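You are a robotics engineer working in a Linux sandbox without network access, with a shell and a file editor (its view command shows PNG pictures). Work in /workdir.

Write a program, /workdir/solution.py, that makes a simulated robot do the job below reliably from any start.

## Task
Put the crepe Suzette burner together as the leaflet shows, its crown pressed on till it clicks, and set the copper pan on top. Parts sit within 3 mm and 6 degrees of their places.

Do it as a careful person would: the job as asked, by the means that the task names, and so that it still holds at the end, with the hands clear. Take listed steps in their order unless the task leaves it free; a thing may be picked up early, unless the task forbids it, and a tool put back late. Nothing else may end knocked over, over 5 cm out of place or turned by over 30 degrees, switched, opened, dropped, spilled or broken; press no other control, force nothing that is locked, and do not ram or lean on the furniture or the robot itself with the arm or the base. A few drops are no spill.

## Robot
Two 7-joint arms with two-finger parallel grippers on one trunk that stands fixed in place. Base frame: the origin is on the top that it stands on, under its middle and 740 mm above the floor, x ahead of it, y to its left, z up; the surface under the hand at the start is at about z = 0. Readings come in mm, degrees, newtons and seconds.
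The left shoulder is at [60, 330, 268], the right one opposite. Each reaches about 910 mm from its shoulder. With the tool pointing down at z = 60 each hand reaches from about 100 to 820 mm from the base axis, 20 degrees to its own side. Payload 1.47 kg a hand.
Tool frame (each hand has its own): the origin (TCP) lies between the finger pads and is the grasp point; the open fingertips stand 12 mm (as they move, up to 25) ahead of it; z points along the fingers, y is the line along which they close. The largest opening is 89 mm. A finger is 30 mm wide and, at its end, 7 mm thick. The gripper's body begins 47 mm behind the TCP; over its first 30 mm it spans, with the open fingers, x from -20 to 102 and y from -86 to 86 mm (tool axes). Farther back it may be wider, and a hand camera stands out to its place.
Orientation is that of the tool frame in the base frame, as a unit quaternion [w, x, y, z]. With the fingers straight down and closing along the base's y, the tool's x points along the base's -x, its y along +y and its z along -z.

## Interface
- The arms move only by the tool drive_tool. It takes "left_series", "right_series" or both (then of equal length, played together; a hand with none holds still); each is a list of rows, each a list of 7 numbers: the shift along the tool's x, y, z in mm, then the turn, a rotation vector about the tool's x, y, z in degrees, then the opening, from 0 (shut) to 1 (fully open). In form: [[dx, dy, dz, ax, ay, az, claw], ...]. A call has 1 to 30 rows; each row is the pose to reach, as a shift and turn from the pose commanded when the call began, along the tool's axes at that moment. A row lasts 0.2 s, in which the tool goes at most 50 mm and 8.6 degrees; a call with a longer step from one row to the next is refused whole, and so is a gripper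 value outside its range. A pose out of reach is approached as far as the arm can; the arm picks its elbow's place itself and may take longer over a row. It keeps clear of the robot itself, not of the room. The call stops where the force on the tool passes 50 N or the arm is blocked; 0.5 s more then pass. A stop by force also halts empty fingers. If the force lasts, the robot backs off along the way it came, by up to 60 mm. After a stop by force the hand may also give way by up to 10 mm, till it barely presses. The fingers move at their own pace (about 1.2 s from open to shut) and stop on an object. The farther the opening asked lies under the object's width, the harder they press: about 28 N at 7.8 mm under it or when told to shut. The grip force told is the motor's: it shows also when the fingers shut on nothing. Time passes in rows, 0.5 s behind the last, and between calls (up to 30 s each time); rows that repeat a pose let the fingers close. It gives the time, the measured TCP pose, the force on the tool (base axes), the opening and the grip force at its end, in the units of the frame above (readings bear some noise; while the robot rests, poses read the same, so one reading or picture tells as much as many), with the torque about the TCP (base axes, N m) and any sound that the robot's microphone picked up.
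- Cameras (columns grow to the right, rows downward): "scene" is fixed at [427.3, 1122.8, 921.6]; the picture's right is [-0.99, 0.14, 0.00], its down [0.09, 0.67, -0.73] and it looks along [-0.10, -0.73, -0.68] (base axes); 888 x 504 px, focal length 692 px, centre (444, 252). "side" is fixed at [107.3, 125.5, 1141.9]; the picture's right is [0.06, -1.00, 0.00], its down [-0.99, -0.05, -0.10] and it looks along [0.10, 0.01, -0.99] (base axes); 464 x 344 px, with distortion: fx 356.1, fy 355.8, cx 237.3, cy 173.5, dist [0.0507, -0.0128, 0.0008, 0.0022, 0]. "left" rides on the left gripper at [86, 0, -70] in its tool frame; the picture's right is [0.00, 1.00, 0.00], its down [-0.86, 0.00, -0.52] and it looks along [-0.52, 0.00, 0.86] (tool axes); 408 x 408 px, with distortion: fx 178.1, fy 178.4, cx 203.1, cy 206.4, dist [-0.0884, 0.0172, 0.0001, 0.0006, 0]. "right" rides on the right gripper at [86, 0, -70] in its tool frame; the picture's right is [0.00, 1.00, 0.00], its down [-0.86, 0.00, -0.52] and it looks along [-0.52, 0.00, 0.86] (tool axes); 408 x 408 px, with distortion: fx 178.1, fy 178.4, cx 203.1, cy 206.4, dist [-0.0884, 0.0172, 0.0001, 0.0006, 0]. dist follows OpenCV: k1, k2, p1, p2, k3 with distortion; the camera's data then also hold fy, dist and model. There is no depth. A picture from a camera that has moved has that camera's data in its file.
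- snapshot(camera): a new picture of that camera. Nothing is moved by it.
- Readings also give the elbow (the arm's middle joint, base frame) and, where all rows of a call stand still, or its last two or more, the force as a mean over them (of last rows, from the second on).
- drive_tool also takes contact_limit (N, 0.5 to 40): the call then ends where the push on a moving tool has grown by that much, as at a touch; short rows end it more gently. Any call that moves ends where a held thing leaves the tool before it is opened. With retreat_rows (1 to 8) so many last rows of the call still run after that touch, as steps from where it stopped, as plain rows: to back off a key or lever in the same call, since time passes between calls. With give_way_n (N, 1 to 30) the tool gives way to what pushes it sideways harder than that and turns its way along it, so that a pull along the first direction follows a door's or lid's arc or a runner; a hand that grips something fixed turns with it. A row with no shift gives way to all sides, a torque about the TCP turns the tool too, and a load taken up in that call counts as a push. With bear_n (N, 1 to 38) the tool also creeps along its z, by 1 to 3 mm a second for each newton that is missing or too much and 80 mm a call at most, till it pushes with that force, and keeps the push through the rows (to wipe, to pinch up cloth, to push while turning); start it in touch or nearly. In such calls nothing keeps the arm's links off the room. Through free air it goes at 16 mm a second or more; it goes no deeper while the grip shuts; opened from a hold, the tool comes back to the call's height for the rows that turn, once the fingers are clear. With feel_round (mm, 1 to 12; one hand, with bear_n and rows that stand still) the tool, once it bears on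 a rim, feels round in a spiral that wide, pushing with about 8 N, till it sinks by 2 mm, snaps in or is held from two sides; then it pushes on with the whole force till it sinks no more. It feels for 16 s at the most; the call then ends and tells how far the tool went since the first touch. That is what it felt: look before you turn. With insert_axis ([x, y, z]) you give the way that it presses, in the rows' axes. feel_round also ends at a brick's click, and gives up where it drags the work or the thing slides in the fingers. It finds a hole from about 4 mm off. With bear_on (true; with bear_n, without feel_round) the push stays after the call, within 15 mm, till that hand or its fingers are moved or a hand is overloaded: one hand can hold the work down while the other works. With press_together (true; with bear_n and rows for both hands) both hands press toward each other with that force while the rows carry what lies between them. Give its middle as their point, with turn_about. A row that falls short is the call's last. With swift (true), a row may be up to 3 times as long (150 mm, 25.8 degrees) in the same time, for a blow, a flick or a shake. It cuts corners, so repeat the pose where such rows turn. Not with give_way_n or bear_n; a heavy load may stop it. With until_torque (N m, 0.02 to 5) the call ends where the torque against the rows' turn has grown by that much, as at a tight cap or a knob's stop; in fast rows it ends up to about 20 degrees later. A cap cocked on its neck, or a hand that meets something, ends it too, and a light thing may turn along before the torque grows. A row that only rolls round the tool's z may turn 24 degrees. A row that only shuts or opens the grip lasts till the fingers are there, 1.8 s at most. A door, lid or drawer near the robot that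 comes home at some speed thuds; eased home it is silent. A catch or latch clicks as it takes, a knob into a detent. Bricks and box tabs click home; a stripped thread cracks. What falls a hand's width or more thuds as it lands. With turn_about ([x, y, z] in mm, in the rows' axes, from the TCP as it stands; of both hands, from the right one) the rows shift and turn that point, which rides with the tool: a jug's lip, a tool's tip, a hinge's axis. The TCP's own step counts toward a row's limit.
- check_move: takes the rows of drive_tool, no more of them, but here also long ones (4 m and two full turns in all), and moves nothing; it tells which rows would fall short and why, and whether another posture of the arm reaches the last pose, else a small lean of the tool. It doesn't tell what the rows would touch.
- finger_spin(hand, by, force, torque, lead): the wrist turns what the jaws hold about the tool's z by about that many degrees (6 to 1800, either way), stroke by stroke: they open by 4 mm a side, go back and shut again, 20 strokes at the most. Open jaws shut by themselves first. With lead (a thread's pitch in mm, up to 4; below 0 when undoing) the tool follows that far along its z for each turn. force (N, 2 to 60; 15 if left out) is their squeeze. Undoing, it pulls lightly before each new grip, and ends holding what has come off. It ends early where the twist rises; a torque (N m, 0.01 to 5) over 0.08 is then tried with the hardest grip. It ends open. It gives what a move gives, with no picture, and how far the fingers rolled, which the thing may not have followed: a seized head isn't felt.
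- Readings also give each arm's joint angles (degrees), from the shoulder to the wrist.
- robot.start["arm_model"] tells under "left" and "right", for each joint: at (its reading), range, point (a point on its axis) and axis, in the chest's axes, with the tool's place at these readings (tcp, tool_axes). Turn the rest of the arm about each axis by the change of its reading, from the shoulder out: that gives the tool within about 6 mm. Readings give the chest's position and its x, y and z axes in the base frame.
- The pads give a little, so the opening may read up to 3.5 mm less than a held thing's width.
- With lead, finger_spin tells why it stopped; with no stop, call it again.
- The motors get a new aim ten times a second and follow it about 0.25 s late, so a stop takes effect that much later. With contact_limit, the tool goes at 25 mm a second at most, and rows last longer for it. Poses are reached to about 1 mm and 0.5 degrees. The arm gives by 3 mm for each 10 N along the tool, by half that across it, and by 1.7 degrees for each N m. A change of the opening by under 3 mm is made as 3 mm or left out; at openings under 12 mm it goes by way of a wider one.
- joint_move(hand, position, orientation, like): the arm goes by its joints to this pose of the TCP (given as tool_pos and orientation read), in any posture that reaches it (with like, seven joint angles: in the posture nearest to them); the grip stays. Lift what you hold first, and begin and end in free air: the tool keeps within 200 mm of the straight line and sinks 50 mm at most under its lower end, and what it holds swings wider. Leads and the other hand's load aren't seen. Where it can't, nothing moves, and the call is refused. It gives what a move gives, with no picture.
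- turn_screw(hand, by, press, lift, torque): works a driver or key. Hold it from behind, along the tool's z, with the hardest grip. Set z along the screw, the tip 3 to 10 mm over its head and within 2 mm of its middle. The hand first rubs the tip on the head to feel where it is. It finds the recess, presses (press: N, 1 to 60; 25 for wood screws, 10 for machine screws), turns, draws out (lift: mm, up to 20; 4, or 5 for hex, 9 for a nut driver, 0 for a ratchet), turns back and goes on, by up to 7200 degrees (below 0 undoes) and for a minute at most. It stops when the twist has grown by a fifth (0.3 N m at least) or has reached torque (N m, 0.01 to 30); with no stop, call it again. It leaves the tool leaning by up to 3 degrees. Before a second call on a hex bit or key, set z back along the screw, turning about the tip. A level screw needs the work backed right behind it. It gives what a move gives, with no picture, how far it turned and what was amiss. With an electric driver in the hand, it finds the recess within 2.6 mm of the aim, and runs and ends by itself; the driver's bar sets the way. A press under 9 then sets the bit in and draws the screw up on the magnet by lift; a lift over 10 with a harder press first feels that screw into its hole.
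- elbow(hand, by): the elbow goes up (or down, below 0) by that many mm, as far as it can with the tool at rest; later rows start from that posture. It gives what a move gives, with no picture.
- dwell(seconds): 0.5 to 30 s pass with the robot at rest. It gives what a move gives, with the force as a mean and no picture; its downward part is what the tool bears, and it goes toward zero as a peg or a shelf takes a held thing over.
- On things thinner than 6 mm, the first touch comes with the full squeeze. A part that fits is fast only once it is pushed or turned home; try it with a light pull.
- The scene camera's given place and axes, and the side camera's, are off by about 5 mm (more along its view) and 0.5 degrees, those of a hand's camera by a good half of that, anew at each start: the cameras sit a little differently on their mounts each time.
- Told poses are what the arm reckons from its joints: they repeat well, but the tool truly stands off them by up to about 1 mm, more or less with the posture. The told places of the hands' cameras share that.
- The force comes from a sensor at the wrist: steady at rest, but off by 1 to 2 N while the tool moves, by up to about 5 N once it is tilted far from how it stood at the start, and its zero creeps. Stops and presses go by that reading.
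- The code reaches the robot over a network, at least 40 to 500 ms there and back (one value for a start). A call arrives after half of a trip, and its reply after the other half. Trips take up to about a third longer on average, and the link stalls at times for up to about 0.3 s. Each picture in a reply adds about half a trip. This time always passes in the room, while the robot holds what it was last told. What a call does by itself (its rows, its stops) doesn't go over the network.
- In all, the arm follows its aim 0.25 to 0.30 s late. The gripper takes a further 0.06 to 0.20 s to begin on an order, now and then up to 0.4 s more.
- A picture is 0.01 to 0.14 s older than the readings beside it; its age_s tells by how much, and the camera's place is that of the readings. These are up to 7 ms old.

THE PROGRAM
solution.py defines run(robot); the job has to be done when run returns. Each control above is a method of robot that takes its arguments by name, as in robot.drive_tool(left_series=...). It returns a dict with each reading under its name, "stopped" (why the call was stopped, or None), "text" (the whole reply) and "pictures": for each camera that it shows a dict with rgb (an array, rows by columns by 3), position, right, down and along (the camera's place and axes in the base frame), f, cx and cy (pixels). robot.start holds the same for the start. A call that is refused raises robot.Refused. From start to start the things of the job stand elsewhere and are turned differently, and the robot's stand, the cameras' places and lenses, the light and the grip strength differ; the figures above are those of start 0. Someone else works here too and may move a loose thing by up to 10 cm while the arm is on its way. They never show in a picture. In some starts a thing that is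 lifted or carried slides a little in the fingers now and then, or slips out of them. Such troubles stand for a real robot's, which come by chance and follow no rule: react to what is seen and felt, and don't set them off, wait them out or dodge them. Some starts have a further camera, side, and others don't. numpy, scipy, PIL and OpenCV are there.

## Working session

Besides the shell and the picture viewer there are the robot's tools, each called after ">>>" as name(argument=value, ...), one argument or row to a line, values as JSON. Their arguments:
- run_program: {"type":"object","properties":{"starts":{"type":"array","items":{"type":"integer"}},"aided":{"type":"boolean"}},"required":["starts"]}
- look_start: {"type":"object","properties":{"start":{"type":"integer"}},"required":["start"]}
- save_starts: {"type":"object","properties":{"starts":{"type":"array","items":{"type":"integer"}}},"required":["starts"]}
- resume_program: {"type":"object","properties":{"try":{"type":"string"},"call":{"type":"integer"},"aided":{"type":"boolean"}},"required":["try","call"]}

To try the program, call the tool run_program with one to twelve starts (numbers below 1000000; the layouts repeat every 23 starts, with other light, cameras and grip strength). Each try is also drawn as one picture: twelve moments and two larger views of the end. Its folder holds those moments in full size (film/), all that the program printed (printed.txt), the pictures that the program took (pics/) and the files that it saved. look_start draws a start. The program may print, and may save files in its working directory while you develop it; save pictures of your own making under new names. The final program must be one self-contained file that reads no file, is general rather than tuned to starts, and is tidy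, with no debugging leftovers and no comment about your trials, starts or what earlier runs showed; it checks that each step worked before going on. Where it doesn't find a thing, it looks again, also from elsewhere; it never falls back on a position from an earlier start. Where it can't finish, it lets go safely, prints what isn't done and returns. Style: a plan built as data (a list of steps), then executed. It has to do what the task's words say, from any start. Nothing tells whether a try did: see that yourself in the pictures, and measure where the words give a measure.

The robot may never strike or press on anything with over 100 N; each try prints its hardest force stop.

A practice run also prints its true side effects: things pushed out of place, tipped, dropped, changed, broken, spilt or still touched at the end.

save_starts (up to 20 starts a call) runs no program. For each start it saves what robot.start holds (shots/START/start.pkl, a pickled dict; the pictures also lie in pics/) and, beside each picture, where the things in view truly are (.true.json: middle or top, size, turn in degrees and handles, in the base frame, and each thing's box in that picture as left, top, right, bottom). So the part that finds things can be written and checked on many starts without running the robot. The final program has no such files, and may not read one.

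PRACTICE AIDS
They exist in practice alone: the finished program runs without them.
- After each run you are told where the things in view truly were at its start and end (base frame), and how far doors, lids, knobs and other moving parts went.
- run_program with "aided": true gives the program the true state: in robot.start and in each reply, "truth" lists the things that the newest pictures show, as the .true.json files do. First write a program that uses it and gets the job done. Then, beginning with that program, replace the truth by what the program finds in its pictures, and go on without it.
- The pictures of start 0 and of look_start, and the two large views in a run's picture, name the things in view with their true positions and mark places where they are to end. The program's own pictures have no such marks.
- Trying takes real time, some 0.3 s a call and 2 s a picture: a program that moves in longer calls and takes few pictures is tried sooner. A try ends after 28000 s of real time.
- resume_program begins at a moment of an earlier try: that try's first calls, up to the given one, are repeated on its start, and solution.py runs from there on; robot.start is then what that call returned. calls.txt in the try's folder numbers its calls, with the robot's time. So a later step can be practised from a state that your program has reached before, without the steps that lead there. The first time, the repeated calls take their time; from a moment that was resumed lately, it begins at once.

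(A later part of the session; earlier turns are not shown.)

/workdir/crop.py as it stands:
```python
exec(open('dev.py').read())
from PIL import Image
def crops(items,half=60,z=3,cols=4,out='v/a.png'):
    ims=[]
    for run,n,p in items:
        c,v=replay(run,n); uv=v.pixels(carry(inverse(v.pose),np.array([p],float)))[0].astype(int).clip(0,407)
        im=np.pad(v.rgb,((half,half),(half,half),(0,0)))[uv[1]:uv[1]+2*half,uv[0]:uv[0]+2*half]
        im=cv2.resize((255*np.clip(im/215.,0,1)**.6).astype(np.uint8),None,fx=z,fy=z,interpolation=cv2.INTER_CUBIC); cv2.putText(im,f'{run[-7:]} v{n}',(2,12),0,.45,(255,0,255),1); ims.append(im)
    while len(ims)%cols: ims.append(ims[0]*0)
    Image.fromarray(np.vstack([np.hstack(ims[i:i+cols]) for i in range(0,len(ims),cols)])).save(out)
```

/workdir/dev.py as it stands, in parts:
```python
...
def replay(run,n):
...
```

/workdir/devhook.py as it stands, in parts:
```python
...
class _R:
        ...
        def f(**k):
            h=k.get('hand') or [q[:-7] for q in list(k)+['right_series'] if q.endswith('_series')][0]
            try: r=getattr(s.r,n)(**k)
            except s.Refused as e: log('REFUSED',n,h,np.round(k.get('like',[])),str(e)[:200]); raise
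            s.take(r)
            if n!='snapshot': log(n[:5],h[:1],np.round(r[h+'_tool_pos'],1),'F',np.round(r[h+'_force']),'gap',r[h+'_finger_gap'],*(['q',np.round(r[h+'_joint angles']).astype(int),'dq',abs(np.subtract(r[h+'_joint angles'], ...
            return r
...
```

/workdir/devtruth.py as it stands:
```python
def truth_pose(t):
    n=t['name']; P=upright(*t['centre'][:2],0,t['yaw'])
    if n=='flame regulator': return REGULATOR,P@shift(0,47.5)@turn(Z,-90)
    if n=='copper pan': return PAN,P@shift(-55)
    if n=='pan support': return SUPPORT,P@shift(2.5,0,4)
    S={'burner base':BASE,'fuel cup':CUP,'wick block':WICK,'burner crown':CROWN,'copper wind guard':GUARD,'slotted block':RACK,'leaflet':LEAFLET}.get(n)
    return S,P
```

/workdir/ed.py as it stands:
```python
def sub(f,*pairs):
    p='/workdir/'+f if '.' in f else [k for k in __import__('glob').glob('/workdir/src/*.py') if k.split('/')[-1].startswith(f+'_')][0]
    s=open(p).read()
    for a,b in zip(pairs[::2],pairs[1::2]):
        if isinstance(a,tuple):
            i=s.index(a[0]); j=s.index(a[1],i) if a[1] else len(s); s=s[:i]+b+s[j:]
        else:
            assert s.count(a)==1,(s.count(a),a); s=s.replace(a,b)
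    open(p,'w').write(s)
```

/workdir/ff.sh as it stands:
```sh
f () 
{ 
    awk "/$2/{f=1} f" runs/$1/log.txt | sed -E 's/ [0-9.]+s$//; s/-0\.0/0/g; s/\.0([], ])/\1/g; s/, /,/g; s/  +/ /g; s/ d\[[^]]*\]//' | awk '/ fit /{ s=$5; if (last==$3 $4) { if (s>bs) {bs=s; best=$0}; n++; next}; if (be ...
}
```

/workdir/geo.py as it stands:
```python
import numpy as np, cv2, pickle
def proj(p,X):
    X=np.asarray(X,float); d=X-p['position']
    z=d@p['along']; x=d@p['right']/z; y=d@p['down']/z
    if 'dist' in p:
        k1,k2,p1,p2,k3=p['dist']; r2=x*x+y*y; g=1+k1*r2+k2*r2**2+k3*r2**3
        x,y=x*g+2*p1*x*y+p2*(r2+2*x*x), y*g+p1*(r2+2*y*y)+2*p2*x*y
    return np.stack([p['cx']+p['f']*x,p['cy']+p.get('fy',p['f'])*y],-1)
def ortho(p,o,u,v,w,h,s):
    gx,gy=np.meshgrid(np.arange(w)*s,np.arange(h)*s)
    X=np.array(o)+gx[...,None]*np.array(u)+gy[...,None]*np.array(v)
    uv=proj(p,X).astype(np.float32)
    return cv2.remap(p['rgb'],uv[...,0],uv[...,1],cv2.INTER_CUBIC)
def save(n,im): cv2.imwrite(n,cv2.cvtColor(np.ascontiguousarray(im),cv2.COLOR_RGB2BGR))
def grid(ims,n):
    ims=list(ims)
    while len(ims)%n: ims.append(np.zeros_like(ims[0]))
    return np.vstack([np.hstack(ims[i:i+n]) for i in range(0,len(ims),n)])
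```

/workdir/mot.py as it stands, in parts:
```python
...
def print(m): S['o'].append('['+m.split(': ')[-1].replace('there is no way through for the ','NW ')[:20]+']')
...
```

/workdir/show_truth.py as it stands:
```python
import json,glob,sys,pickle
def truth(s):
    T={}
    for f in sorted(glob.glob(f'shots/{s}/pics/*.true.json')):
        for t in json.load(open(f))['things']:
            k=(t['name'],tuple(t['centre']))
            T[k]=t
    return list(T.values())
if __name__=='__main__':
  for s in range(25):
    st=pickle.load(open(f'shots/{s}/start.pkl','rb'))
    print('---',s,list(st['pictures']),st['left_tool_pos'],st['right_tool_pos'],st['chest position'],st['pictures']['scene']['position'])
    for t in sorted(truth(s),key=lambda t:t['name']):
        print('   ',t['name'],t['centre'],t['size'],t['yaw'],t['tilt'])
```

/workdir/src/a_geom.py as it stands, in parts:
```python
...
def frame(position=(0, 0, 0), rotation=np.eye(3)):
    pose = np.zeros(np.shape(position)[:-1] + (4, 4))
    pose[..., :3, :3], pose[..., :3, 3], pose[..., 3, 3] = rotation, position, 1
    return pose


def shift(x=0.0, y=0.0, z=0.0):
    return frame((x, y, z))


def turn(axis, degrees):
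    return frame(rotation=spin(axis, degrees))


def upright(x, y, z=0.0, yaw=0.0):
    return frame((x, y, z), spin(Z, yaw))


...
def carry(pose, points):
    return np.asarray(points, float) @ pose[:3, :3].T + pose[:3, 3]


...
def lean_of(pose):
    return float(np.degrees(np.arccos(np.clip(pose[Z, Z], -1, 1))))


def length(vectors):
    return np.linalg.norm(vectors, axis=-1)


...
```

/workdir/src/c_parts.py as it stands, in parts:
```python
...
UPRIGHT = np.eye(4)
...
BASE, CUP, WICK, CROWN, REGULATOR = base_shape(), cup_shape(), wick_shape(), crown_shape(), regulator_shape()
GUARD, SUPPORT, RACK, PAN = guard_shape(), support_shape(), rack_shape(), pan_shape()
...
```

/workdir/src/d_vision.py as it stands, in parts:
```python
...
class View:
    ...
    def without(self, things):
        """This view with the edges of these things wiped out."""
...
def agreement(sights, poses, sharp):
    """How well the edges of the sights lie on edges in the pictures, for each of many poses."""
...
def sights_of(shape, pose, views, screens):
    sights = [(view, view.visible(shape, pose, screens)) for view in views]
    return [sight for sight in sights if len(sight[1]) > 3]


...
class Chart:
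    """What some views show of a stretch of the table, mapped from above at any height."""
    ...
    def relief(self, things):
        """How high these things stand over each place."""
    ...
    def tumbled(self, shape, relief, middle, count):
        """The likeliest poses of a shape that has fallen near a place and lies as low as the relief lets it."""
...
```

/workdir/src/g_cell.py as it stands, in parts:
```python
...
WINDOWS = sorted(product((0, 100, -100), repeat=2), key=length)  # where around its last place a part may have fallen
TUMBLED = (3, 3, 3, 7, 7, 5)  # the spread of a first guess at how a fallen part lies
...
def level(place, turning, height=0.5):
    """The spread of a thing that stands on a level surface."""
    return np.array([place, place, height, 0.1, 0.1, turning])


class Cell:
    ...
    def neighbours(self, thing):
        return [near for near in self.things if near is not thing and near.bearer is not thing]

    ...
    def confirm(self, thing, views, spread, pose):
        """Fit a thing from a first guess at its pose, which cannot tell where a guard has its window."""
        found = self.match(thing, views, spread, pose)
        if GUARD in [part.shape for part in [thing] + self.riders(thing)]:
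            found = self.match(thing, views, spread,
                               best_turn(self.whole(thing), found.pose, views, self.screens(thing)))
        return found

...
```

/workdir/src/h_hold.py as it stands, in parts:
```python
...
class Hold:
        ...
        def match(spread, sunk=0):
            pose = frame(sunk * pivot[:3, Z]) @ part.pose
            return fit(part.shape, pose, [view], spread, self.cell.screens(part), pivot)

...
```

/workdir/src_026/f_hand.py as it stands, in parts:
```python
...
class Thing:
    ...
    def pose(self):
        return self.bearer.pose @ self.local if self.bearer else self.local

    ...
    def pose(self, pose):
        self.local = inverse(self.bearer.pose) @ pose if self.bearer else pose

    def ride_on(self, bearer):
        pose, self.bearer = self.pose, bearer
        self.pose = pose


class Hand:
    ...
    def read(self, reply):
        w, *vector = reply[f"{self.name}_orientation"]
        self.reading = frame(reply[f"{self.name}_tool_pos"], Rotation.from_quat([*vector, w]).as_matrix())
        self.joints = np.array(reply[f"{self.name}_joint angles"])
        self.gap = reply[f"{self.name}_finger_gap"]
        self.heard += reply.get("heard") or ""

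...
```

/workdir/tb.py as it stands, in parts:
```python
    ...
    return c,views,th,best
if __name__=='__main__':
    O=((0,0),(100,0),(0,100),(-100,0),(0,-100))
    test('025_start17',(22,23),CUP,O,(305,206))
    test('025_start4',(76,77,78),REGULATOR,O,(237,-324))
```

```bash
cd /workdir; . ./ff.sh;  f 027_start35 '^2060' | cut -c1-160 | awk '$1<2240' | grep -v "fit [bgc]" | tail -32; grep -A3 "^508" runs/027_start36/log.txt | grep -v fit| cut -c1-200; f 027_start36 '^508' | grep -v "joint\|drive" | cut -c1-140|head -12;  f 027_start37 '^566' | grep -v "joint\|drive" | cut -c1-140|head -8
```

```text
2073 fit support v[236,237] s0.20 e191 err[74.3 107.1 z-0.3/70 y-7.6 t0.0/0] x7
2081 joint l [398,453.6,299.7] F [1,1,1] gap 7.4 q [-18,-32,3,138,-10,64,-131] dq 0.61 
2081 fit support v[236,237,238] s0.37 e331 err[23.3 39.1 z17.3/223 y175.4 t6.1/15] x124
2116 joint l [202.1,533.7,342.6] F [1,1,0] gap 7.4 q [-54,-45,-1,135,-1,90,1] dq 1.3 
2119 joint r [541.4,-290.8,362] F [0,0,0] gap 16.8 q [-2,-4,5,100,3,78,69] dq 2.52 
2122 joint r [390.6,282.7,239.7] F [0,0,-1] gap 16.8 q [54,38,7,66,6,65,138] dq 0.93 
2127 joint r [345.7,359.2,240.4] F [0,0,0] gap 16.8 q [68,52,0,43,-2,71,8] dq 2.41 
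2127 fit support v[239,240] s0.26 e142 err[-85.5 4.7 z-0.1/4 y83.8 t0.0/0] x7
2135 joint r [293.6,272,300.2] F [0,-1,0] gap 16.8 q [42,26,37,80,-21,65,-159] dq 1.33 
2135 fit support v[239,240,241] s0.35 e170 err[-58.8 35.8 z42.0/4 y-92.9 t133.4/0] x124
2169 joint r [507.7,-276.3,355.4] F [0,0,0] gap 16.8 q [-8,-10,20,108,-10,77,-80] dq 1.45 
2172 joint r [201.8,-533.5,342.5] F [0,0,0] gap 16.8 q [-55,-45,0,135,0,90,0] dq 0.3 
2174 joint l [301.8,271.8,341.7] F [1,1,0] gap 7.4 q [-2,-50,9,138,8,87,-9] dq 0.92 
2176 joint l [104.1,74.6,329.5] F [1,1,0] gap 7.4 q [47,-55,19,141,19,85,-21] dq 0.3 
2179 joint l [170.3,94.5,329.3] F [1,0,0] gap 7.4 q [46,-52,12,142,11,82,-12] dq 0.4 
2182 joint l [310.8,262.1,330.4] F [1,1,1] gap 7.4 q [28,-51,-8,142,-7,81,8] dq 1.61 
2185 joint l [285.1,459.3,329.8] F [0,1,1] gap 7.4 q [-3,-54,-16,142,-15,83,17] dq 1.27 
2189 joint l [203,532.9,342.9] F [1,1,1] gap 7.4 q [-54,-45,-1,135,-1,90,1] dq 1.5 
2191 joint r [302.2,-272.1,340.4] F [0,0,0] gap 16.8 q [-3,-50,9,138,9,87,-10] dq 0.82 
2193 joint r [105,-74,329.7] F [0,0,0] gap 16.8 q [48,-55,19,141,18,85,-21] dq 0.25 
2196 joint r [169.8,-94.4,329.5] F [0,0,0] gap 16.8 q [46,-52,12,142,11,82,-12] dq 0.4 
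2198 joint r [311.4,-262.7,329.9] F [0,0,0] gap 16.8 q [28,-52,-8,142,-7,81,8] dq 1.61 
2201 joint r [285,-460.2,330.2] F [0,0,0] gap 16.8 q [-3,-54,-16,141,-15,84,17] dq 1.27 
2204 joint r [203,-533.7,343] F [0,0,0] gap 16.8 q [-54,-45,-1,135,-1,90,1] dq 1.4 
2204 fit support v[242,243,244,245,246,247,248,249,250,251] s0.20 e129 err[270.4 78.7 z0/4 y-147 t0.0/0] x6
2215 joint l [644.3,597.4,240.6] F [1,1,0] gap 7.4 q [-32,26,5,84,10,61,128] dq 0.76 
2217 joint l [635.9,608.2,238.4] F [4,2,-7] gap 0 q [-30,32,3,71,5,74,120] dq 56.68 STOP stopped (left hand): the held thing left the tool; the comma HEARD thud
2219 joint l [637.2,556.6,240.2] F [1,0,2] gap 0 q [-26,19,3,95,6,53,154] dq 3.11 
2219 fit support v[252,253] s0.40 e175 err[23.3 11.4 z3.7/0 y0 t90.0/90] x7
2225 joint l [441.5,526.7,710.1] F [1,1,2] gap 0 q [-32,-12,8,62,-9,88,90] dq 1.94 
2231 joint l [681.8,426.9,300.1] F [1,0,2] gap 0 q [-12,24,10,77,-18,72,-119] dq 3.04 
2231 fit support v[252,253,254] s0.38 e246 err[23.5 11.2 z3.5/0 y0 t90.0/90] x20
508 joint l [166.3, 16.7, 202.3] F [0.0, -0.0, 1.0] gap 0.0 q [62, -16, -5, 138, 23, 72, -1] dq 45.17 STOP stopped (left hand): the held thing left the tool; the comma HEARD thud
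508 PRINT set pan support 1 in its notch: the pan support is not where it was
510 joint l [55.6, 9.3, 280.3] F [0.0, -0.0, 0.0] gap 0.0 q [64, -27, 5, 137, 31, 82, 29] dq 1.77  
511 joint l [111.9, 59.9, 239.5] F [0.0, -0.0, -1.0] gap 0.0 q [70, -27, 5, 138, 6, 83, 12] dq 2.29  
515 joint l [220.8, 113.4, 271.7] F [0.0, 0.0, -1.0] gap 0.0 q [60, -37, -2, 141, -6, 81, -104] dq 0.49  
508 PRINT set pan support 1 in its notch: the pan support is not where it was
516 fit support v[93,94] s0.80 e78 err[-20.6 -14.1 z3.7/0 y0 t90.0/90] x7
529 fit support v[95,96,97] s0.79 e296 err[-21 -14.2 z4.1/0 y0.2 t90.0/90] x3
529 --- no choice
529 --- no choice
529 --- no choice
529 PRINT set pan support 1 in its notch: no hand can bring the pan support to its place
529 --- no choice
529 --- no choice
529 --- no choice
529 PRINT set pan support 1 in its notch: no hand can bring the pan support to its place
529 --- no choice
566 DROP pan support [110.51,33.53,110.75]
570 PRINT set pan support 1 in its notch: the pan support is not where it was
577 fit support v[108,109] s0.27 e111 err[2.2 -3.1 z-0.4/-7 y0.3 t0.0/173] x7
584 fit support v[108,109,110] s0.58 e183 err[4.5 2 z44.3/-7 y179.8 t170.7/173] x124
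628 fit support v[111,112] s0.27 e213 err[0.9 -5.1 z0.0/-7 y0.4 t0.0/173] x7
636 fit support v[111,112,113] s0.31 e248 err[9.2 -34.2 z8.9/-7 y-179.8 t93.6/173] x124
691 fit support v[114,115,116,117,118,119,120,121,122,123] s0.27 e134 err[431.3 -18.9 z0/4 y-10.6 t0.0/0] x6
708 fit support v[124,125] s0.29 e158 err[432.2 88.9 z0/4 y-11.3 t0.1/0] x7
```

```bash
cd /workdir; python - <<'E'
exec(open('crop.py').read())
c,v=replay('027_start35',281); print([t for t in v.p['truth'] if t['name']=='pan support'])
c,v=replay('027_start35',88); print([t for t in v.p['truth'] if t['name']=='pan support'])
p=[t['centre'] for t in v.p['truth'] if t['name']=='pan support' and t['tilt']>50][0]
crops([('027_start35',n,p) for n in (88,89,90)]+[('027_start34',32,(707,-511,22))]+[('027_start35',n,(467,431,26)) for n in (281,282,283)]+[('027_start34',33,(707,-511,22))])
E
```

```text
[{'name': 'pan support', 'centre': [261.0, 244.0, 95.0], 'size': [64.0, 8.0, 49.0], 'yaw': 70.0, 'tilt': 0, 'foot_top_z': [70.0, 119.0]}, {'name': 'pan support', 'centre': [186.0, 182.0, 95.0], 'size': [64.0, 8.0, 49.0], 'yaw': -171.0, 'tilt': 0, 'foot_top_z': [70.0, 119.0]}, {'name': 'pan support', 'centre': [467.0, 431.0, 26.0], 'size': [64.0, 8.0, 49.0], 'yaw': -123.0, 'tilt': 66, 'foot_top_z': [-13.0, 65.0]}]
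[{'name': 'pan support', 'centre': [412.0, 528.0, 29.0], 'size': [64.0, 8.0, 49.0], 'yaw': -123.0, 'tilt': 0, 'foot_top_z': [4.0, 53.0]}, {'name': 'pan support', 'centre': [416.0, 465.0, 26.0], 'size': [64.0, 8.0, 49.0], 'yaw': -122.0, 'tilt': 66, 'foot_top_z': [-13.0, 65.0]}, {'name': 'pan support', 'centre': [488.0, 480.0, 29.0], 'size': [64.0, 8.0, 49.0], 'yaw': -123.0, 'tilt': 0, 'foot_top_z': [4.0, 53.0]}]
```

View /workdir/v/a.png

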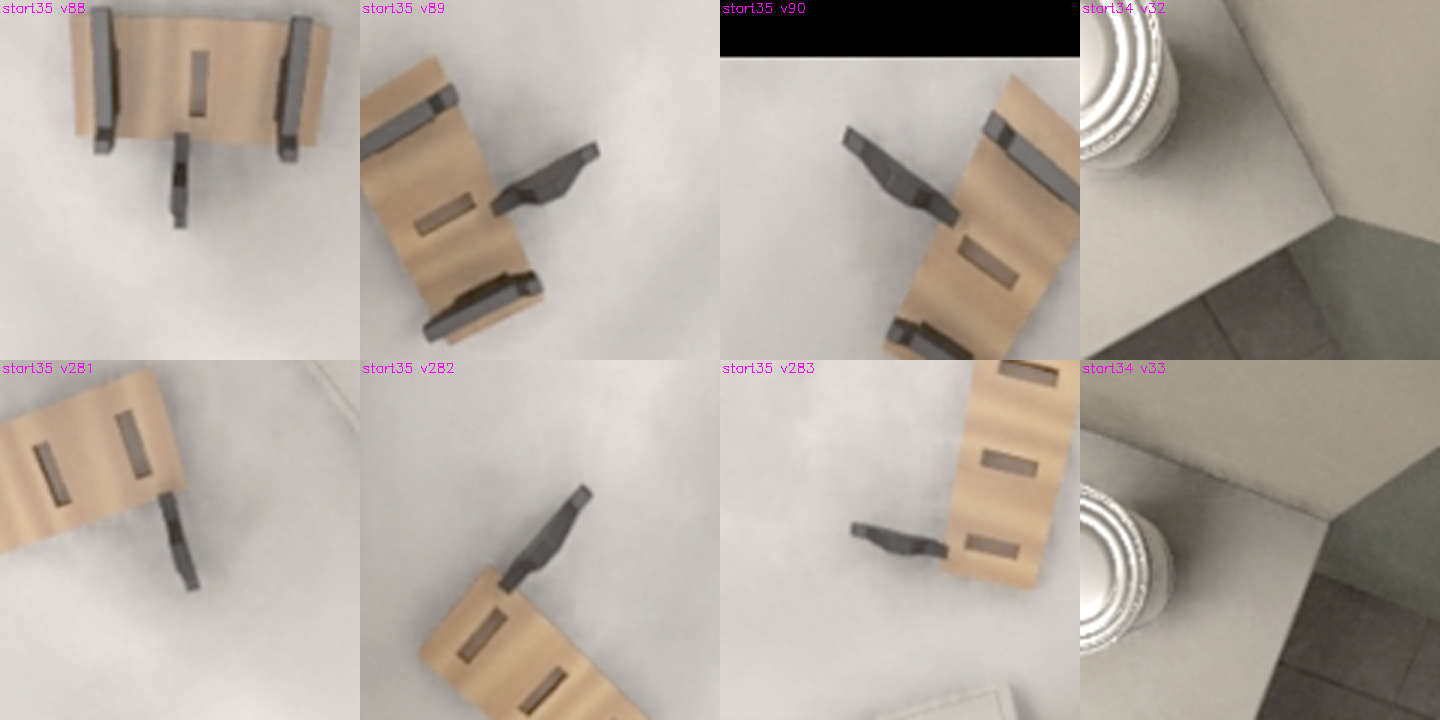

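```bash
cd /workdir; cat > sg.py <<'E'
exec(open('dev.py').read())
def setup(run,ns,shape):
    R=[replay(run,n) for n in ns]; c=R[-1][0]; views=[v for _,v in R]
    TT=[t for v in views for t in v.p['truth'] if truth_pose(t)[0] is shape]
    mid=(shape.edges[:,:3].min(0)+shape.edges[:,:3].max(0))/2
    cand=[t for t in c.things if t.shape is shape and not t.bearer] or [t for t in c.things if t.shape is shape]
    th=cand[0]; th.ride_on(None)
    others=[carry(t.pose,mid) for t in c.things if t.shape is shape and t is not th]
    T=max(TT,key=lambda t:min([length(o-t['centre']) for o in others]+[999]))
    return c,views,th,T,mid
def test(run,ns,shape,count=12):
    c,views,th,T,mid=setup(run,ns,shape); place=th.pose[:2,3]
    print(run,ns,T['centre'],T['yaw'],T['tilt'],'from last place',(T['centre'][:2]-place).round(),end=' ')
    o=min(WINDOWS,key=lambda w:length(place+w-T['centre'][:2]))
    bare=[v.without(c.neighbours(th)) for v in views]
    chart=Chart(bare,place-330,place+330); rel=chart.relief(c.neighbours(th))
    t=time.time(); G=list(chart.tumbled(shape,rel,place+o,count)); t1=time.time()-t
    F=[c.confirm(th,bare,TUMBLED,g) for g in G]; d=[length(carry(f.pose,mid)-T['centre']) for f in F]
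    good=[i for i,f in enumerate(F) if d[i]<3.5 and abs(lean_of(f.pose)-T['tilt'])<5]
    b=int(np.argmax([f.score for f in F])); h=c.match(th,views,level(1,1),F[b].pose)
    print('%.0fs'%t1,'good ranks',good[:5],f'best #{b} s{F[b].score:.2f} merit {h.merit:.2f} d{d[b]:.0f} t{lean_of(h.pose):.0f}','false max %.2f'%max([f.score for f,k in zip(F,d) if k>15]+[0]),flush=True)
CASES=[('026_start30',(113,114,115),SUPPORT),('026_start33',(112,113,114),SUPPORT),('027_start35',(88,89,90),SUPPORT),('027_start35',(281,282,283),SUPPORT),
 ('027_start36',(83,84,85),SUPPORT),('027_start37',(108,109,110),SUPPORT),('027_start37',(111,112,113),SUPPORT),('025_start17',(22,23),CUP),('025_start4',(76,77,78),REGULATOR)]
if __name__=='__main__':
    for k in CASES[int(sys.argv[1])::2]: test(*k,int(sys.argv[2]))
E
cat > par.sh <<'E'
#!/bin/bash
cd /workdir; export OMP_NUM_THREADS=1 OPENBLAS_NUM_THREADS=1; p=$1; shift; (python $p 0 "$@" > o0.txt 2>&1 & python $p 1 "$@" > o1.txt 2>&1; wait); cat o0.txt o1.txt | sort
E
chmod +x par.sh; ./par.sh sg.py 100
```

```text
025_start17 (22, 23) [297.0, 209.0, 26.0] 90.0 24 from last place [-4.  2.] 25s good ranks [0, 2, 5, 6, 8] best #0 s0.72 merit 0.73 d1 t24 false max 0.43
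025_start4 (76, 77, 78) [189.0, -302.0, 53.0] -115.0 40 from last place [-48.  22.] 26s good ranks [0, 1, 2, 8, 15] best #15 s0.48 merit 0.78 d1 t40 false max 0.23
026_start30 (113, 114, 115) [485.0, 206.0, 26.0] -74.0 66 from last place [  6. -26.] 31s good ranks [16] best #16 s0.70 merit 0.63 d2 t66 false max 0.41
026_start33 (112, 113, 114) [328.0, 378.0, 41.0] -87.0 0 from last place [ 1. -8.] 33s good ranks [0, 10, 61] best #10 s0.68 merit 0.66 d1 t1 false max 0.36
027_start35 (281, 282, 283) [467.0, 431.0, 26.0] -123.0 66 from last place [-17. -33.] 29s good ranks [] best #49 s0.53 merit 0.52 d4 t57 false max 0.38
027_start35 (88, 89, 90) [416.0, 465.0, 26.0] -122.0 66 from last place [-33. -38.] 33s good ranks [] best #41 s0.41 merit 0.41 d73 t44 false max 0.41
027_start36 (83, 84, 85) [163.0, 74.0, 26.0] -10.0 66 from last place [48. -8.] 32s good ranks [] best #52 s0.61 merit 0.52 d4 t57 false max 0.37
027_start37 (108, 109, 110) [362.0, 126.0, 21.0] 20.0 173 from last place [86. 36.] 28s good ranks [18] best #18 s0.62 merit 0.54 d2 t173 false max 0.32
027_start37 (111, 112, 113) [362.0, 126.0, 21.0] 20.0 173 from last place [86. 36.] 29s good ranks [] best #24 s0.35 merit 0.27 d4 t57 false max 0.31
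```

```bash
cd /workdir; cat > t9.py <<'E'
exec(open('sg.py').read().split("if __name__")[0])
for run,ns,shape in CASES[:7]:
    c,views,th,T,mid=setup(run,ns,shape); bare=[v.without(c.neighbours(th)) for v in views]
    best=max(c.match(th,views,TUMBLED,(lambda R:frame(np.array(T['centre'])-R[:3,:3]@mid,R[:3,:3]))(turn(Z,y)@s)) for s in shape.sides[2:]+[UPRIGHT] for y in (T['yaw'],T['yaw']+180))
    P=best.pose; S=sights_of(shape,P,bare,()); place=th.pose[:2,3]; o=min(WINDOWS,key=lambda w:length(place+w-T['centre'][:2]))
    P2=P.copy(); P2[:2,3]=place+o; S2=sights_of(shape,P2,bare,())
    chart=Chart(bare,place-330,place+330); G=list(chart.tumbled(shape,chart.relief(c.neighbours(th)),place+o,12))
    A=lambda S,P,k:agreement(S,P[None],k)[0]
    print(run,f's{best.score:.2f} t{lean_of(P):.0f} z{P[2,3]:.0f} wide own {A(S,P,0):.2f} mid {A(S2,P,0):.2f} sharp {A(S,P,1):.2f} | top false wide',*[f'{A(sights_of(shape,g,bare,()),g,0):.2f}/{A(sights_of(shape,g,bare,()),g,1):.2f}' for g in G[:12:3]],flush=True)
E
OMP_NUM_THREADS=1 python t9.py
```

```text
026_start30 s0.70 t66 z12 wide own 0.35 mid 0.34 sharp 0.46 | top false wide 0.29/0.16 0.32/0.13 0.36/0.17 0.39/0.16
026_start33 s0.71 t0 z16 wide own 0.55 mid 0.57 sharp 0.61 | top false wide 0.52/0.42 0.25/0.13 0.20/0.10 0.28/0.15
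027_start35 s0.71 t66 z12 wide own 0.34 mid 0.32 sharp 0.46 | top false wide 0.25/0.11 0.15/0.06 0.28/0.11 0.31/0.15
027_start35 s0.65 t66 z11 wide own 0.30 mid 0.30 sharp 0.44 | top false wide 0.27/0.16 0.38/0.17 0.32/0.15 0.20/0.12
027_start36 s0.72 t66 z12 wide own 0.41 mid 0.39 sharp 0.52 | top false wide 0.30/0.14 0.24/0.11 0.35/0.16 0.31/0.15
027_start37 s0.62 t173 z44 wide own 0.41 mid 0.36 sharp 0.49 | top false wide 0.23/0.10 0.29/0.13 0.22/0.14 0.32/0.16
027_start37 s0.38 t172 z45 wide own 0.24 mid 0.20 sharp 0.24 | top false wide 0.25/0.12 0.26/0.13 0.20/0.10 0.19/0.09
```

```bash
cd /workdir; python - <<'E'
from ed import sub
sub('d',('            poses.append(frame(np.c_[places[place]','        poses, merits = np.vstack'),
'''            spots = frame(np.c_[places[place], lifts[lean, place]])
            sights = [(view, edges[::3]) for view, edges in
                      sights_of(shape, shift(*middle, np.median(lifts[0])) @ leaning[0], self.views, ())]
            rough = agreement(sights, spots @ leaning[lean], 0)
            best = np.argsort(-rough)[:15]
            poses.append(np.concatenate(spots[best, None] @ JOSTLES @ leaning[lean[best], None]))
            merits.append(np.repeat(rough[best], len(JOSTLES)) / 3 + agreement(sights, poses[-1], 1))
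''',
'''

def edge_tensor''','''JOSTLES = np.array([upright(1.3 * x, 1.3 * y, 0, 4 * yaw) for x, y, yaw in product((-1, 0, 1), repeat=3)])


def edge_tensor''')
E
./par.sh sg.py 40
```

```text
025_start17 (22, 23) [297.0, 209.0, 26.0] 90.0 24 from last place [-4.  2.] 13s good ranks [0, 5, 7] best #5 s0.73 merit 0.75 d1 t24 false max 0.00
025_start4 (76, 77, 78) [189.0, -302.0, 53.0] -115.0 40 from last place [-48.  22.] 19s good ranks [0, 1, 2, 4, 6] best #6 s0.48 merit 0.78 d1 t40 false max 0.22
026_start30 (113, 114, 115) [485.0, 206.0, 26.0] -74.0 66 from last place [  6. -26.] 23s good ranks [0, 12, 25] best #25 s0.70 merit 0.63 d2 t66 false max 0.40
026_start33 (112, 113, 114) [328.0, 378.0, 41.0] -87.0 0 from last place [ 1. -8.] 24s good ranks [0, 6, 7] best #6 s0.70 merit 0.65 d1 t2 false max 0.35
027_start35 (281, 282, 283) [467.0, 431.0, 26.0] -123.0 66 from last place [-17. -33.] 22s good ranks [0, 10] best #0 s0.63 merit 0.58 d2 t66 false max 0.35
027_start35 (88, 89, 90) [416.0, 465.0, 26.0] -122.0 66 from last place [-33. -38.] 23s good ranks [0] best #0 s0.69 merit 0.64 d2 t66 false max 0.34
027_start36 (83, 84, 85) [163.0, 74.0, 26.0] -10.0 66 from last place [48. -8.] 23s good ranks [2] best #2 s0.71 merit 0.67 d2 t66 false max 0.39
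027_start37 (108, 109, 110) [362.0, 126.0, 21.0] 20.0 173 from last place [86. 36.] 19s good ranks [0, 16] best #16 s0.62 merit 0.54 d2 t173 false max 0.32
027_start37 (111, 112, 113) [362.0, 126.0, 21.0] 20.0 173 from last place [86. 36.] 22s good ranks [] best #33 s0.41 merit 0.32 d4 t173 false max 0.31
```

```bash
cd /workdir && wc -l src/*.py && cat src/a_geom.py src/b_arm.py
```

```text
    90 src/a_geom.py
   293 src/b_arm.py
   340 src/c_parts.py
   401 src/d_vision.py
    59 src/e_reach.py
   124 src/f_hand.py
   376 src/g_cell.py
   179 src/h_hold.py
   319 src/i_plan.py
  2181 total
from contextlib import suppress
from copy import copy
from dataclasses import dataclass, replace
from functools import cached_property
from itertools import cycle, product
from typing import Callable

import cv2
import numpy as np
from scipy.fft import fft2, ifft2, next_fast_len
from scipy.optimize import least_squares
from scipy.sparse.csgraph import dijkstra
from scipy.spatial.transform import Rotation

# ----------------------------------------------------------------------------
# Geometry. Lengths are in mm, angles in degrees, poses are 4 x 4 matrices.
# ----------------------------------------------------------------------------

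X, Y, Z = 0, 1, 2


def spin(axis, degrees):
    """Rotation matrices about one coordinate axis."""
    angle = np.radians(np.asarray(degrees, float))
    i, j = ((1, 2), (2, 0), (0, 1))[axis]
    matrix = np.zeros(angle.shape + (3, 3))
    matrix[..., axis, axis] = 1
    matrix[..., i, i] = matrix[..., j, j] = np.cos(angle)
    matrix[..., j, i] = np.sin(angle)
    matrix[..., i, j] = -np.sin(angle)
    return matrix


def frame(position=(0, 0, 0), rotation=np.eye(3)):
    pose = np.zeros(np.shape(position)[:-1] + (4, 4))
    pose[..., :3, :3], pose[..., :3, 3], pose[..., 3, 3] = rotation, position, 1
    return pose


def shift(x=0.0, y=0.0, z=0.0):
    return frame((x, y, z))


def turn(axis, degrees):
    return frame(rotation=spin(axis, degrees))


def upright(x, y, z=0.0, yaw=0.0):
    return frame((x, y, z), spin(Z, yaw))


def inverse(pose):
    return frame(-pose[:3, :3].T @ pose[:3, 3], pose[:3, :3].T)


def carry(pose, points):
    return np.asarray(points, float) @ pose[:3, :3].T + pose[:3, 3]


def from_twist(twist):
    """The pose for a shift and a rotation vector."""
    return frame(twist[..., :3], Rotation.from_rotvec(twist[..., 3:], degrees=True).as_matrix())


def to_twist(pose):
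    return np.r_[pose[:3, 3], Rotation.from_matrix(pose[:3, :3]).as_rotvec(degrees=True)]


def wrap(degrees, period=360):
    return (np.asarray(degrees) + period / 2) % period - period / 2


def heading(vector):
    return float(np.degrees(np.arctan2(vector[1], vector[0])))


def yaw_of(pose):
    return heading(pose[:3, X])


def lean_of(pose):
    return float(np.degrees(np.arccos(np.clip(pose[Z, Z], -1, 1))))


def length(vectors):
    return np.linalg.norm(vectors, axis=-1)


def between(values, low, high):
    return (values > low) & (values < high)


@dataclass
class Block:
    """A box with rounded upright edges that stands on its pose; a cylinder is all rounding."""

    pose: np.ndarray
    height: float
    radius: float = 0.0
    half_x: float = 0.0
    half_y: float = 0.0
    bore: float = 0.0
    trust: float = 1.0       # gaps count so many times over where the block's place is known closely
    least: float = -np.inf   # no gap counts as less, for a place that is only better avoided

    def placed(self, pose, trust=1.0):
        return replace(self, pose=pose @ self.pose, trust=trust)

    def distance(self, points):
        x, y, z = np.moveaxis((points - self.pose[:3, 3]) @ self.pose[:3, :3], -1, 0)
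        beside = corner_distance(abs(x) - self.half_x, abs(y) - self.half_y) - self.radius
        if self.bore:
            beside = np.maximum(beside, self.bore - np.hypot(x, y))
        return corner_distance(beside, np.maximum(-z, z - self.height))

    def balls(self):
        """Balls (x, y, z, radius) that roughly fill a block that is no wider than long."""
        radius = self.radius + self.half_y
        inset = min(radius / 2, self.height / 2)
        return placed_balls(self.pose, np.array([
            (x, 0, z, radius) for x in np.arange(-self.half_x, self.half_x + 1, 22.0)
            for z in np.arange(inset, self.height - inset + 1, 20.0)]))


def placed_balls(pose, balls):
    return np.c_[carry(pose, balls[:, :3]), balls[:, 3]]


def corner_distance(a, b):
    """Signed distance from the quadrant in which both a and b are negative."""
    return np.hypot(np.maximum(a, 0), np.maximum(b, 0)) + np.minimum(np.maximum(a, b), 0)


# ----------------------------------------------------------------------------
# The arms: kinematics, bulk and paths through free air
# ----------------------------------------------------------------------------

UPPER_ARM = np.array([52.5, 0, 293.0])
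FOREARM = np.array([-77.5, 0, 342.5])
WRIST_TO_TCP = np.array([-76.0, 0, 247.0])
FINGERS_DOWN = frame(rotation=np.diag([-1.0, 1, -1]))
CAMERA = shift(86, 0, -70) @ turn(Y, -31.15) @ turn(Z, 90)
FULL_GAP = 89.0
JOINT_WEIGHT = np.array([1, 1, 0.7, 0.8, 0.5, 0.5, 0.2])
PATH_SEARCHES = ((25, 50), (13, 120), (5, 500))  # the margins that a way should keep, and the tries with each
CARRY_MARGIN = 20.0
MOST_AZIMUTH = 150.0    # no arm swings round behind its shoulder
OWN_MARGIN = 5.0        # added where an arm comes near itself
FINGERTIP_GRACE = 18.0  # fingertips may come this much nearer to the table
CARRY_HEIGHTS = (15, 45, 80, 120, 165)

# Balls (link, x, y, z, radius) that cover the left arm; the right one is its mirror image.
LINK_BALLS = np.array([
    (1, 0, -60, 0, 60), (1, 0, -52, 70, 60), (1, 0, -15, 130, 58), (1, 0, 0, 190, 55),
    (2, 25, 0, 245, 55), (2, 52, 0, 293, 58),
    (3, 0, 72, 0, 60), (3, -62, 70, 45, 62), (3, -77, 30, 110, 60), (3, -77, 0, 170, 52),
    (4, 0, 20, -120, 50), (4, 0, 55, -60, 46), (4, 0, 55, 0, 50),
    (5, 0, 0, 0, 50), (5, -76, 0, -5, 52), (5, -76, 0, 40, 48), (5, -76, 0, 85, 48)])
UPPER_BALLS, LOWER_BALLS = slice(0, 4), slice(10, None)

# The pole that stands between the arms.
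POLE = [Block(shift(), 50, radius=52), Block(shift(), 110, radius=25),
        Block(shift(-20, 0, 83), 28, radius=20, half_x=77, half_y=13),
        Block(shift(0, 0, 105) @ turn(Y, -15.3), 760, radius=24),
        Block(shift(-60, 0, 780), 200, radius=60, half_x=130)]
FENCE = Block(shift(-1100), 2000, half_x=1000)  # no arm crosses over behind the pole


def finger_reach(gap):
    """How far the fingertips stand ahead of the TCP at this opening."""
    return np.sqrt(55**2 - (gap / 2 - 8.9) ** 2) - 30


def gripper_balls(gap):
    """Balls (x, y, z, radius) in the tool frame that cover the gripper and its camera."""
    y, z = gap / 2, finger_reach(gap)
    finger = [(x, y + 4, z - back, 5) for x in (-10, 0, 10) for back in (5, 15, 25)]
    finger += [(x, y + 10, z - 36, 10) for x in (-6, 6)]
    linkage = [(0, y + 18, z - 48, 16), (0, y + 25, z - 61, 19), (0, y / 2 + 32, -72, 22)]
    side = np.array(finger + linkage + [(0, 33, -68, 29), (0, 24, -100, 37), (0, 48, -155, 15)])
    middle = [(0, 0, -68, 29), (0, 0, -135, 45), (-40, 0, -90, 22), (-40, 0, -112, 22),
              (98, 0, -82, 22), (72, 0, -100, 13), (50, 0, -116, 13)]
    return np.vstack([side, side * (1, -1, 1, 1), middle])


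def effort(turns):
    """How much it takes to turn the joints by these angles."""
    return length(turns * JOINT_WEIGHT)


def passage(start, goal, step=1.5):
    return np.linspace(start, goal, int(effort(goal - start) / step) + 2)


def grow(tree, target, free):
    """Extend a tree, a list of ways from its root, towards a posture. Gives the new way, if it gets anywhere."""
    way = tree[effort(np.array([way[-1] for way in tree]) - target).argmin()]
    postures = passage(way[-1], target)
    reached = np.cumprod(free(postures)).sum()
    if reached < min(5, len(postures)):
        return None
    tree.append(way + [target if reached == len(postures) else postures[reached * 3 // 4]])
    return tree[-1]


def shortened(way, free):
    """The way without the postures that can be left out."""
    for index in range(len(way) - 1, 1, -1):
        if free(passage(way[0], way[index])).all():
            return way[:1] + shortened(way[index:], free)
    return way[:1] + shortened(way[1:], free) if way else way


def cheapest(nodes, costs, free):
    """The cheapest free way from the first of some postures to the second, or None. Cost 0 means no leg.

    Legs are tested only when they lie on the way; those next to a blocked one become dearer.
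    """
    checked = set()
    while len(checked) < 800:
        before = dijkstra(costs, indices=1, return_predecessors=True)[1]
        route = [0]
        while route[-1] > 1 or len(route) == 1:
            route.append(before[route[-1]])
        if route[-1] < 0:
            break
        fresh = [leg for leg in zip(route, route[1:]) if leg not in checked]
        if not fresh:
            return list(nodes[route])
        for a, b in fresh:
            checked |= {(a, b), (b, a)}
            if not free(passage(nodes[a], nodes[b])).all():
                costs[a, b] = costs[b, a] = 0
                costs[[a, b]] *= 1.2
                costs[:, [a, b]] *= 1.2
    return None


class Arm:
    """The geometry of one arm. Joint angles come singly or as rows."""

    def __init__(self, name, start):
        model = start["arm_model"][name]
        self.shoulder = np.add(start["chest position"], model["point"][0])
        self.side = np.sign(self.shoulder[Y])
        self.sense = np.where(np.arange(7) % 2, 1, model["axis"][0][Z])
        self.low, self.high = np.array(model["range"]).T
        self.low[0], self.high[0] = -MOST_AZIMUTH, MOST_AZIMUTH
        foot = shift(*self.shoulder[:2])
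        self.column = [Block(foot, 20, radius=64), Block(foot, 325, radius=52),
                       Block(foot @ shift(-60), 90, radius=10, half_x=30, half_y=25)]
        self.pedestal = self.column + [Block(foot, 160, radius=64), Block(foot, 92, radius=20, half_x=72, half_y=25)]
        self.shoulder_room = Block(foot @ shift(z=205), 200, radius=120)

    def links(self, joints):
        """The place and the axes of each link; the last one is the tool."""
        angles = np.asarray(joints, float) * self.sense
        place = np.broadcast_to(self.shoulder, angles.shape[:-1] + (3,))
        axes, links = np.eye(3), []
        for index, offset in enumerate((None, None, None, UPPER_ARM, FOREARM, None, WRIST_TO_TCP)):
            if offset is not None:
                place = place + axes @ offset
            axes = axes @ spin(Y if index % 2 else Z, angles[..., index] + 180 * (index == 6))
            links.append((place, axes))
        return links

    def tool(self, joints):
        return frame(*self.links(joints)[-1])

    def balls(self, joints, tool_balls):
        """Centres and radii of the balls that cover the arm and what rides on its tool."""
        links = self.links(joints)
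        groups = [LINK_BALLS[LINK_BALLS[:, 0] == index, 1:4] * (1, self.side, 1) for index in range(6)]
        centres = [place[..., None, :] + group @ np.swapaxes(axes, -1, -2)
                   for (place, axes), group in zip(links, groups + [tool_balls[:, :3]])]
        return np.concatenate(centres, -2), np.r_[LINK_BALLS[:, 4], tool_balls[:, 3]]

    def gaps(self, joints, tool_balls, room):
        """How near the arm comes to the table, to itself and to each of the room's blocks."""
        centres, radii = self.balls(joints, tool_balls)
        lower = centres[..., LOWER_BALLS, :]
        own = length(lower[..., None, :] - centres[..., None, UPPER_BALLS, :]) - radii[UPPER_BALLS]
        own = np.min([own.min(-1)] + [block.distance(lower) for block in self.pedestal], 0)
        gaps = [centres[..., Z] - radii + np.where(radii <= 10, FINGERTIP_GRACE, 0),
                own - radii[LOWER_BALLS] - OWN_MARGIN]
        gaps += [np.maximum((block.distance(centres) - radii) * block.trust, block.least) for block in room]
        return np.stack([gap.min(-1) for gap in gaps], -1)

    def clearance(self, joints, tool_balls, room):
        return self.gaps(joints, tool_balls, room).min(-1)

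    def postures(self, pose):
        """Joint angles that put the tool there, sampled along the elbow's free swing."""
        axes = pose[:3, :3] * (-1, -1, 1)
        away = axes.T @ (pose[:3, 3] - self.shoulder)
        j7 = wrap(heading((-away[X], away[Y])) + np.arange(-180, 180, 3.0))
        wrist_axes = axes @ spin(Z, -j7)
        span = pose[:3, 3] - wrist_axes @ WRIST_TO_TCP - self.shoulder
        upper, fore = length(UPPER_ARM), length(FOREARM)
        with np.errstate(invalid="ignore"):
            j4 = np.degrees(np.arccos((length(span) ** 2 - upper**2 - fore**2) / (2 * upper * fore))
                            + np.arctan2(*UPPER_ARM[::2]) - np.arctan2(*FOREARM[::2]))
            by_elbow = spin(Y, -j4) @ UPPER_ARM + FOREARM
            by_wrist = np.einsum("nji,nj->ni", wrist_axes, span)
            roll = np.degrees(np.arcsin(-by_wrist[:, Y] / by_elbow[:, X]))
        found = []
        for j5 in (roll, wrap(180 - roll)):
            j6 = wrap(np.degrees(np.arctan2(by_elbow[:, X] * np.cos(np.radians(j5)), by_elbow[:, Z])
                                 - np.arctan2(by_wrist[:, X], by_wrist[:, Z])))
            ball = wrist_axes @ spin(Y, -j6) @ spin(Z, -j5) @ spin(Y, -j4)
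            for way in (1, -1):
                j1 = np.degrees(np.arctan2(way * ball[:, 1, 2], way * ball[:, 0, 2]))
                j2 = np.degrees(way * np.arccos(np.clip(ball[:, 2, 2], -1, 1)))
                j3 = np.degrees(np.arctan2(way * ball[:, 2, 1], -way * ball[:, 2, 0]))
                found.append(np.stack([j1, j2, j3, j4, j5, j6, j7], 1))
        joints = np.concatenate(found) * self.sense
        return joints[between(joints, self.low + 4, self.high - 4).all(1)]

    def strain(self, joints):
        """How awkward postures are: twisted, straight at elbow or wrist, or near the joints' ends."""
        spare = np.minimum(joints - self.low, self.high - joints)
        return ((joints[..., 2] / 45) ** 2 + (joints[..., 4] / 70) ** 2 + (joints[..., 6] / 200) ** 2
                + ((np.maximum(22 - spare, 0) / 10) ** 2).sum(-1)
                + (np.maximum(68 - joints[..., 3], 0) / 8) ** 2
                + (np.maximum(20 - abs(joints[..., 5]), 0) / 10) ** 2)

    def nearest(self, pose, joints):
        """The posture for this pose that lies closest to the given one, if there is any."""
        found = self.postures(pose)
        return found[effort(found - joints).argmin()] if len(found) else None

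    def freedom(self, ends, tool_balls, room, margin):
        """A test of postures on a way between two ends: they keep a margin, as far as the ends allow."""
        at_ends = self.gaps(ends, tool_balls, room)

        def free(joints):
            needed = (at_ends - 3 + 0.7 * effort(joints[:, None] - ends)[..., None]).min(1)
            return (self.gaps(joints, tool_balls, room) > np.minimum(needed, margin)).all(1)

        return free

    def path(self, start, goal, tool_balls, room):
        """Postures to pass through from start to goal in free air, both included, or None."""
        ends, chance = np.array([start, goal]), np.random.default_rng(0)

        def aim(nearby):
            if chance.random() < 0.4:
                return chance.normal(nearby, 9 / JOINT_WEIGHT)
            back, out = chance.uniform((-10, -30), (45, 30))
            middle = start + chance.random() * (goal - start) + (0, -back, 0, -out, 0, back + out, 0)
            return chance.normal(middle, chance.uniform(0, 15) / JOINT_WEIGHT)

        for margin, rounds in PATH_SEARCHES:
            free = self.freedom(ends, tool_balls, room, margin)
            trees = [[start]], [[goal]]
            for count in range(rounds):
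                tree, other = trees if count % 2 else trees[::-1]
                target = aim(tree[chance.integers(len(tree))][-1]) if count else goal
                branch = grow(tree, np.clip(target, self.low + 4, self.high - 4) if count else goal, free)
                meeting = branch and grow(other, branch[-1], free)
                if meeting and np.allclose(meeting[-1], branch[-1]):
                    way = branch + meeting[::-1]
                    return shortened(way if count % 2 else way[::-1], free)
        return None

    def low_path(self, guide, tool_balls, room):
        """Short legs near a path through free air that keep a load level and close above the table."""
        guide = np.vstack([passage(a, b, 7)[:-1] for a, b in zip(guide, guide[1:])] + guide[-1:])
        end, chance = self.tool(guide[-1]), np.random.default_rng(0)
        on_table = end[Z, 3] - (carry(end, tool_balls[:, :3])[:, Z] - tool_balls[:, 3]).min()
        nodes = [guide[0], guide[-1], *guide[1:-1]]
        for posture in chance.choice(np.vstack([guide, passage(guide[0], guide[-1], 10)]), 300):
            tool = self.tool(posture)
            place = chance.normal(tool[:2, 3], chance.uniform(20, 100))
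            axes = spin(Z, chance.normal(yaw_of(tool @ inverse(end)), 10)) @ end[:3, :3]
            nodes += [self.nearest(frame([*place, on_table + height], axes), posture) for height in CARRY_HEIGHTS]
        nodes = np.array([node for node in nodes if node is not None])
        free = self.freedom(nodes[:2], tool_balls, room, CARRY_MARGIN)
        nodes = nodes[free(nodes)]
        tools, efforts = self.tool(nodes), effort(nodes[:, None] - nodes)
        risks = np.maximum(tools[:, Z, 3] - on_table, 0) / 30 + 40 * (1 - tools[:, Z, :3] @ end[Z, :3])
        short = (length(tools[:, None, :3, 3] - tools[:, :3, 3]) < 140) & (efforts < 35)
        return cheapest(nodes, short * (efforts + 5) * (1 + np.add.outer(risks, risks)), free)
```

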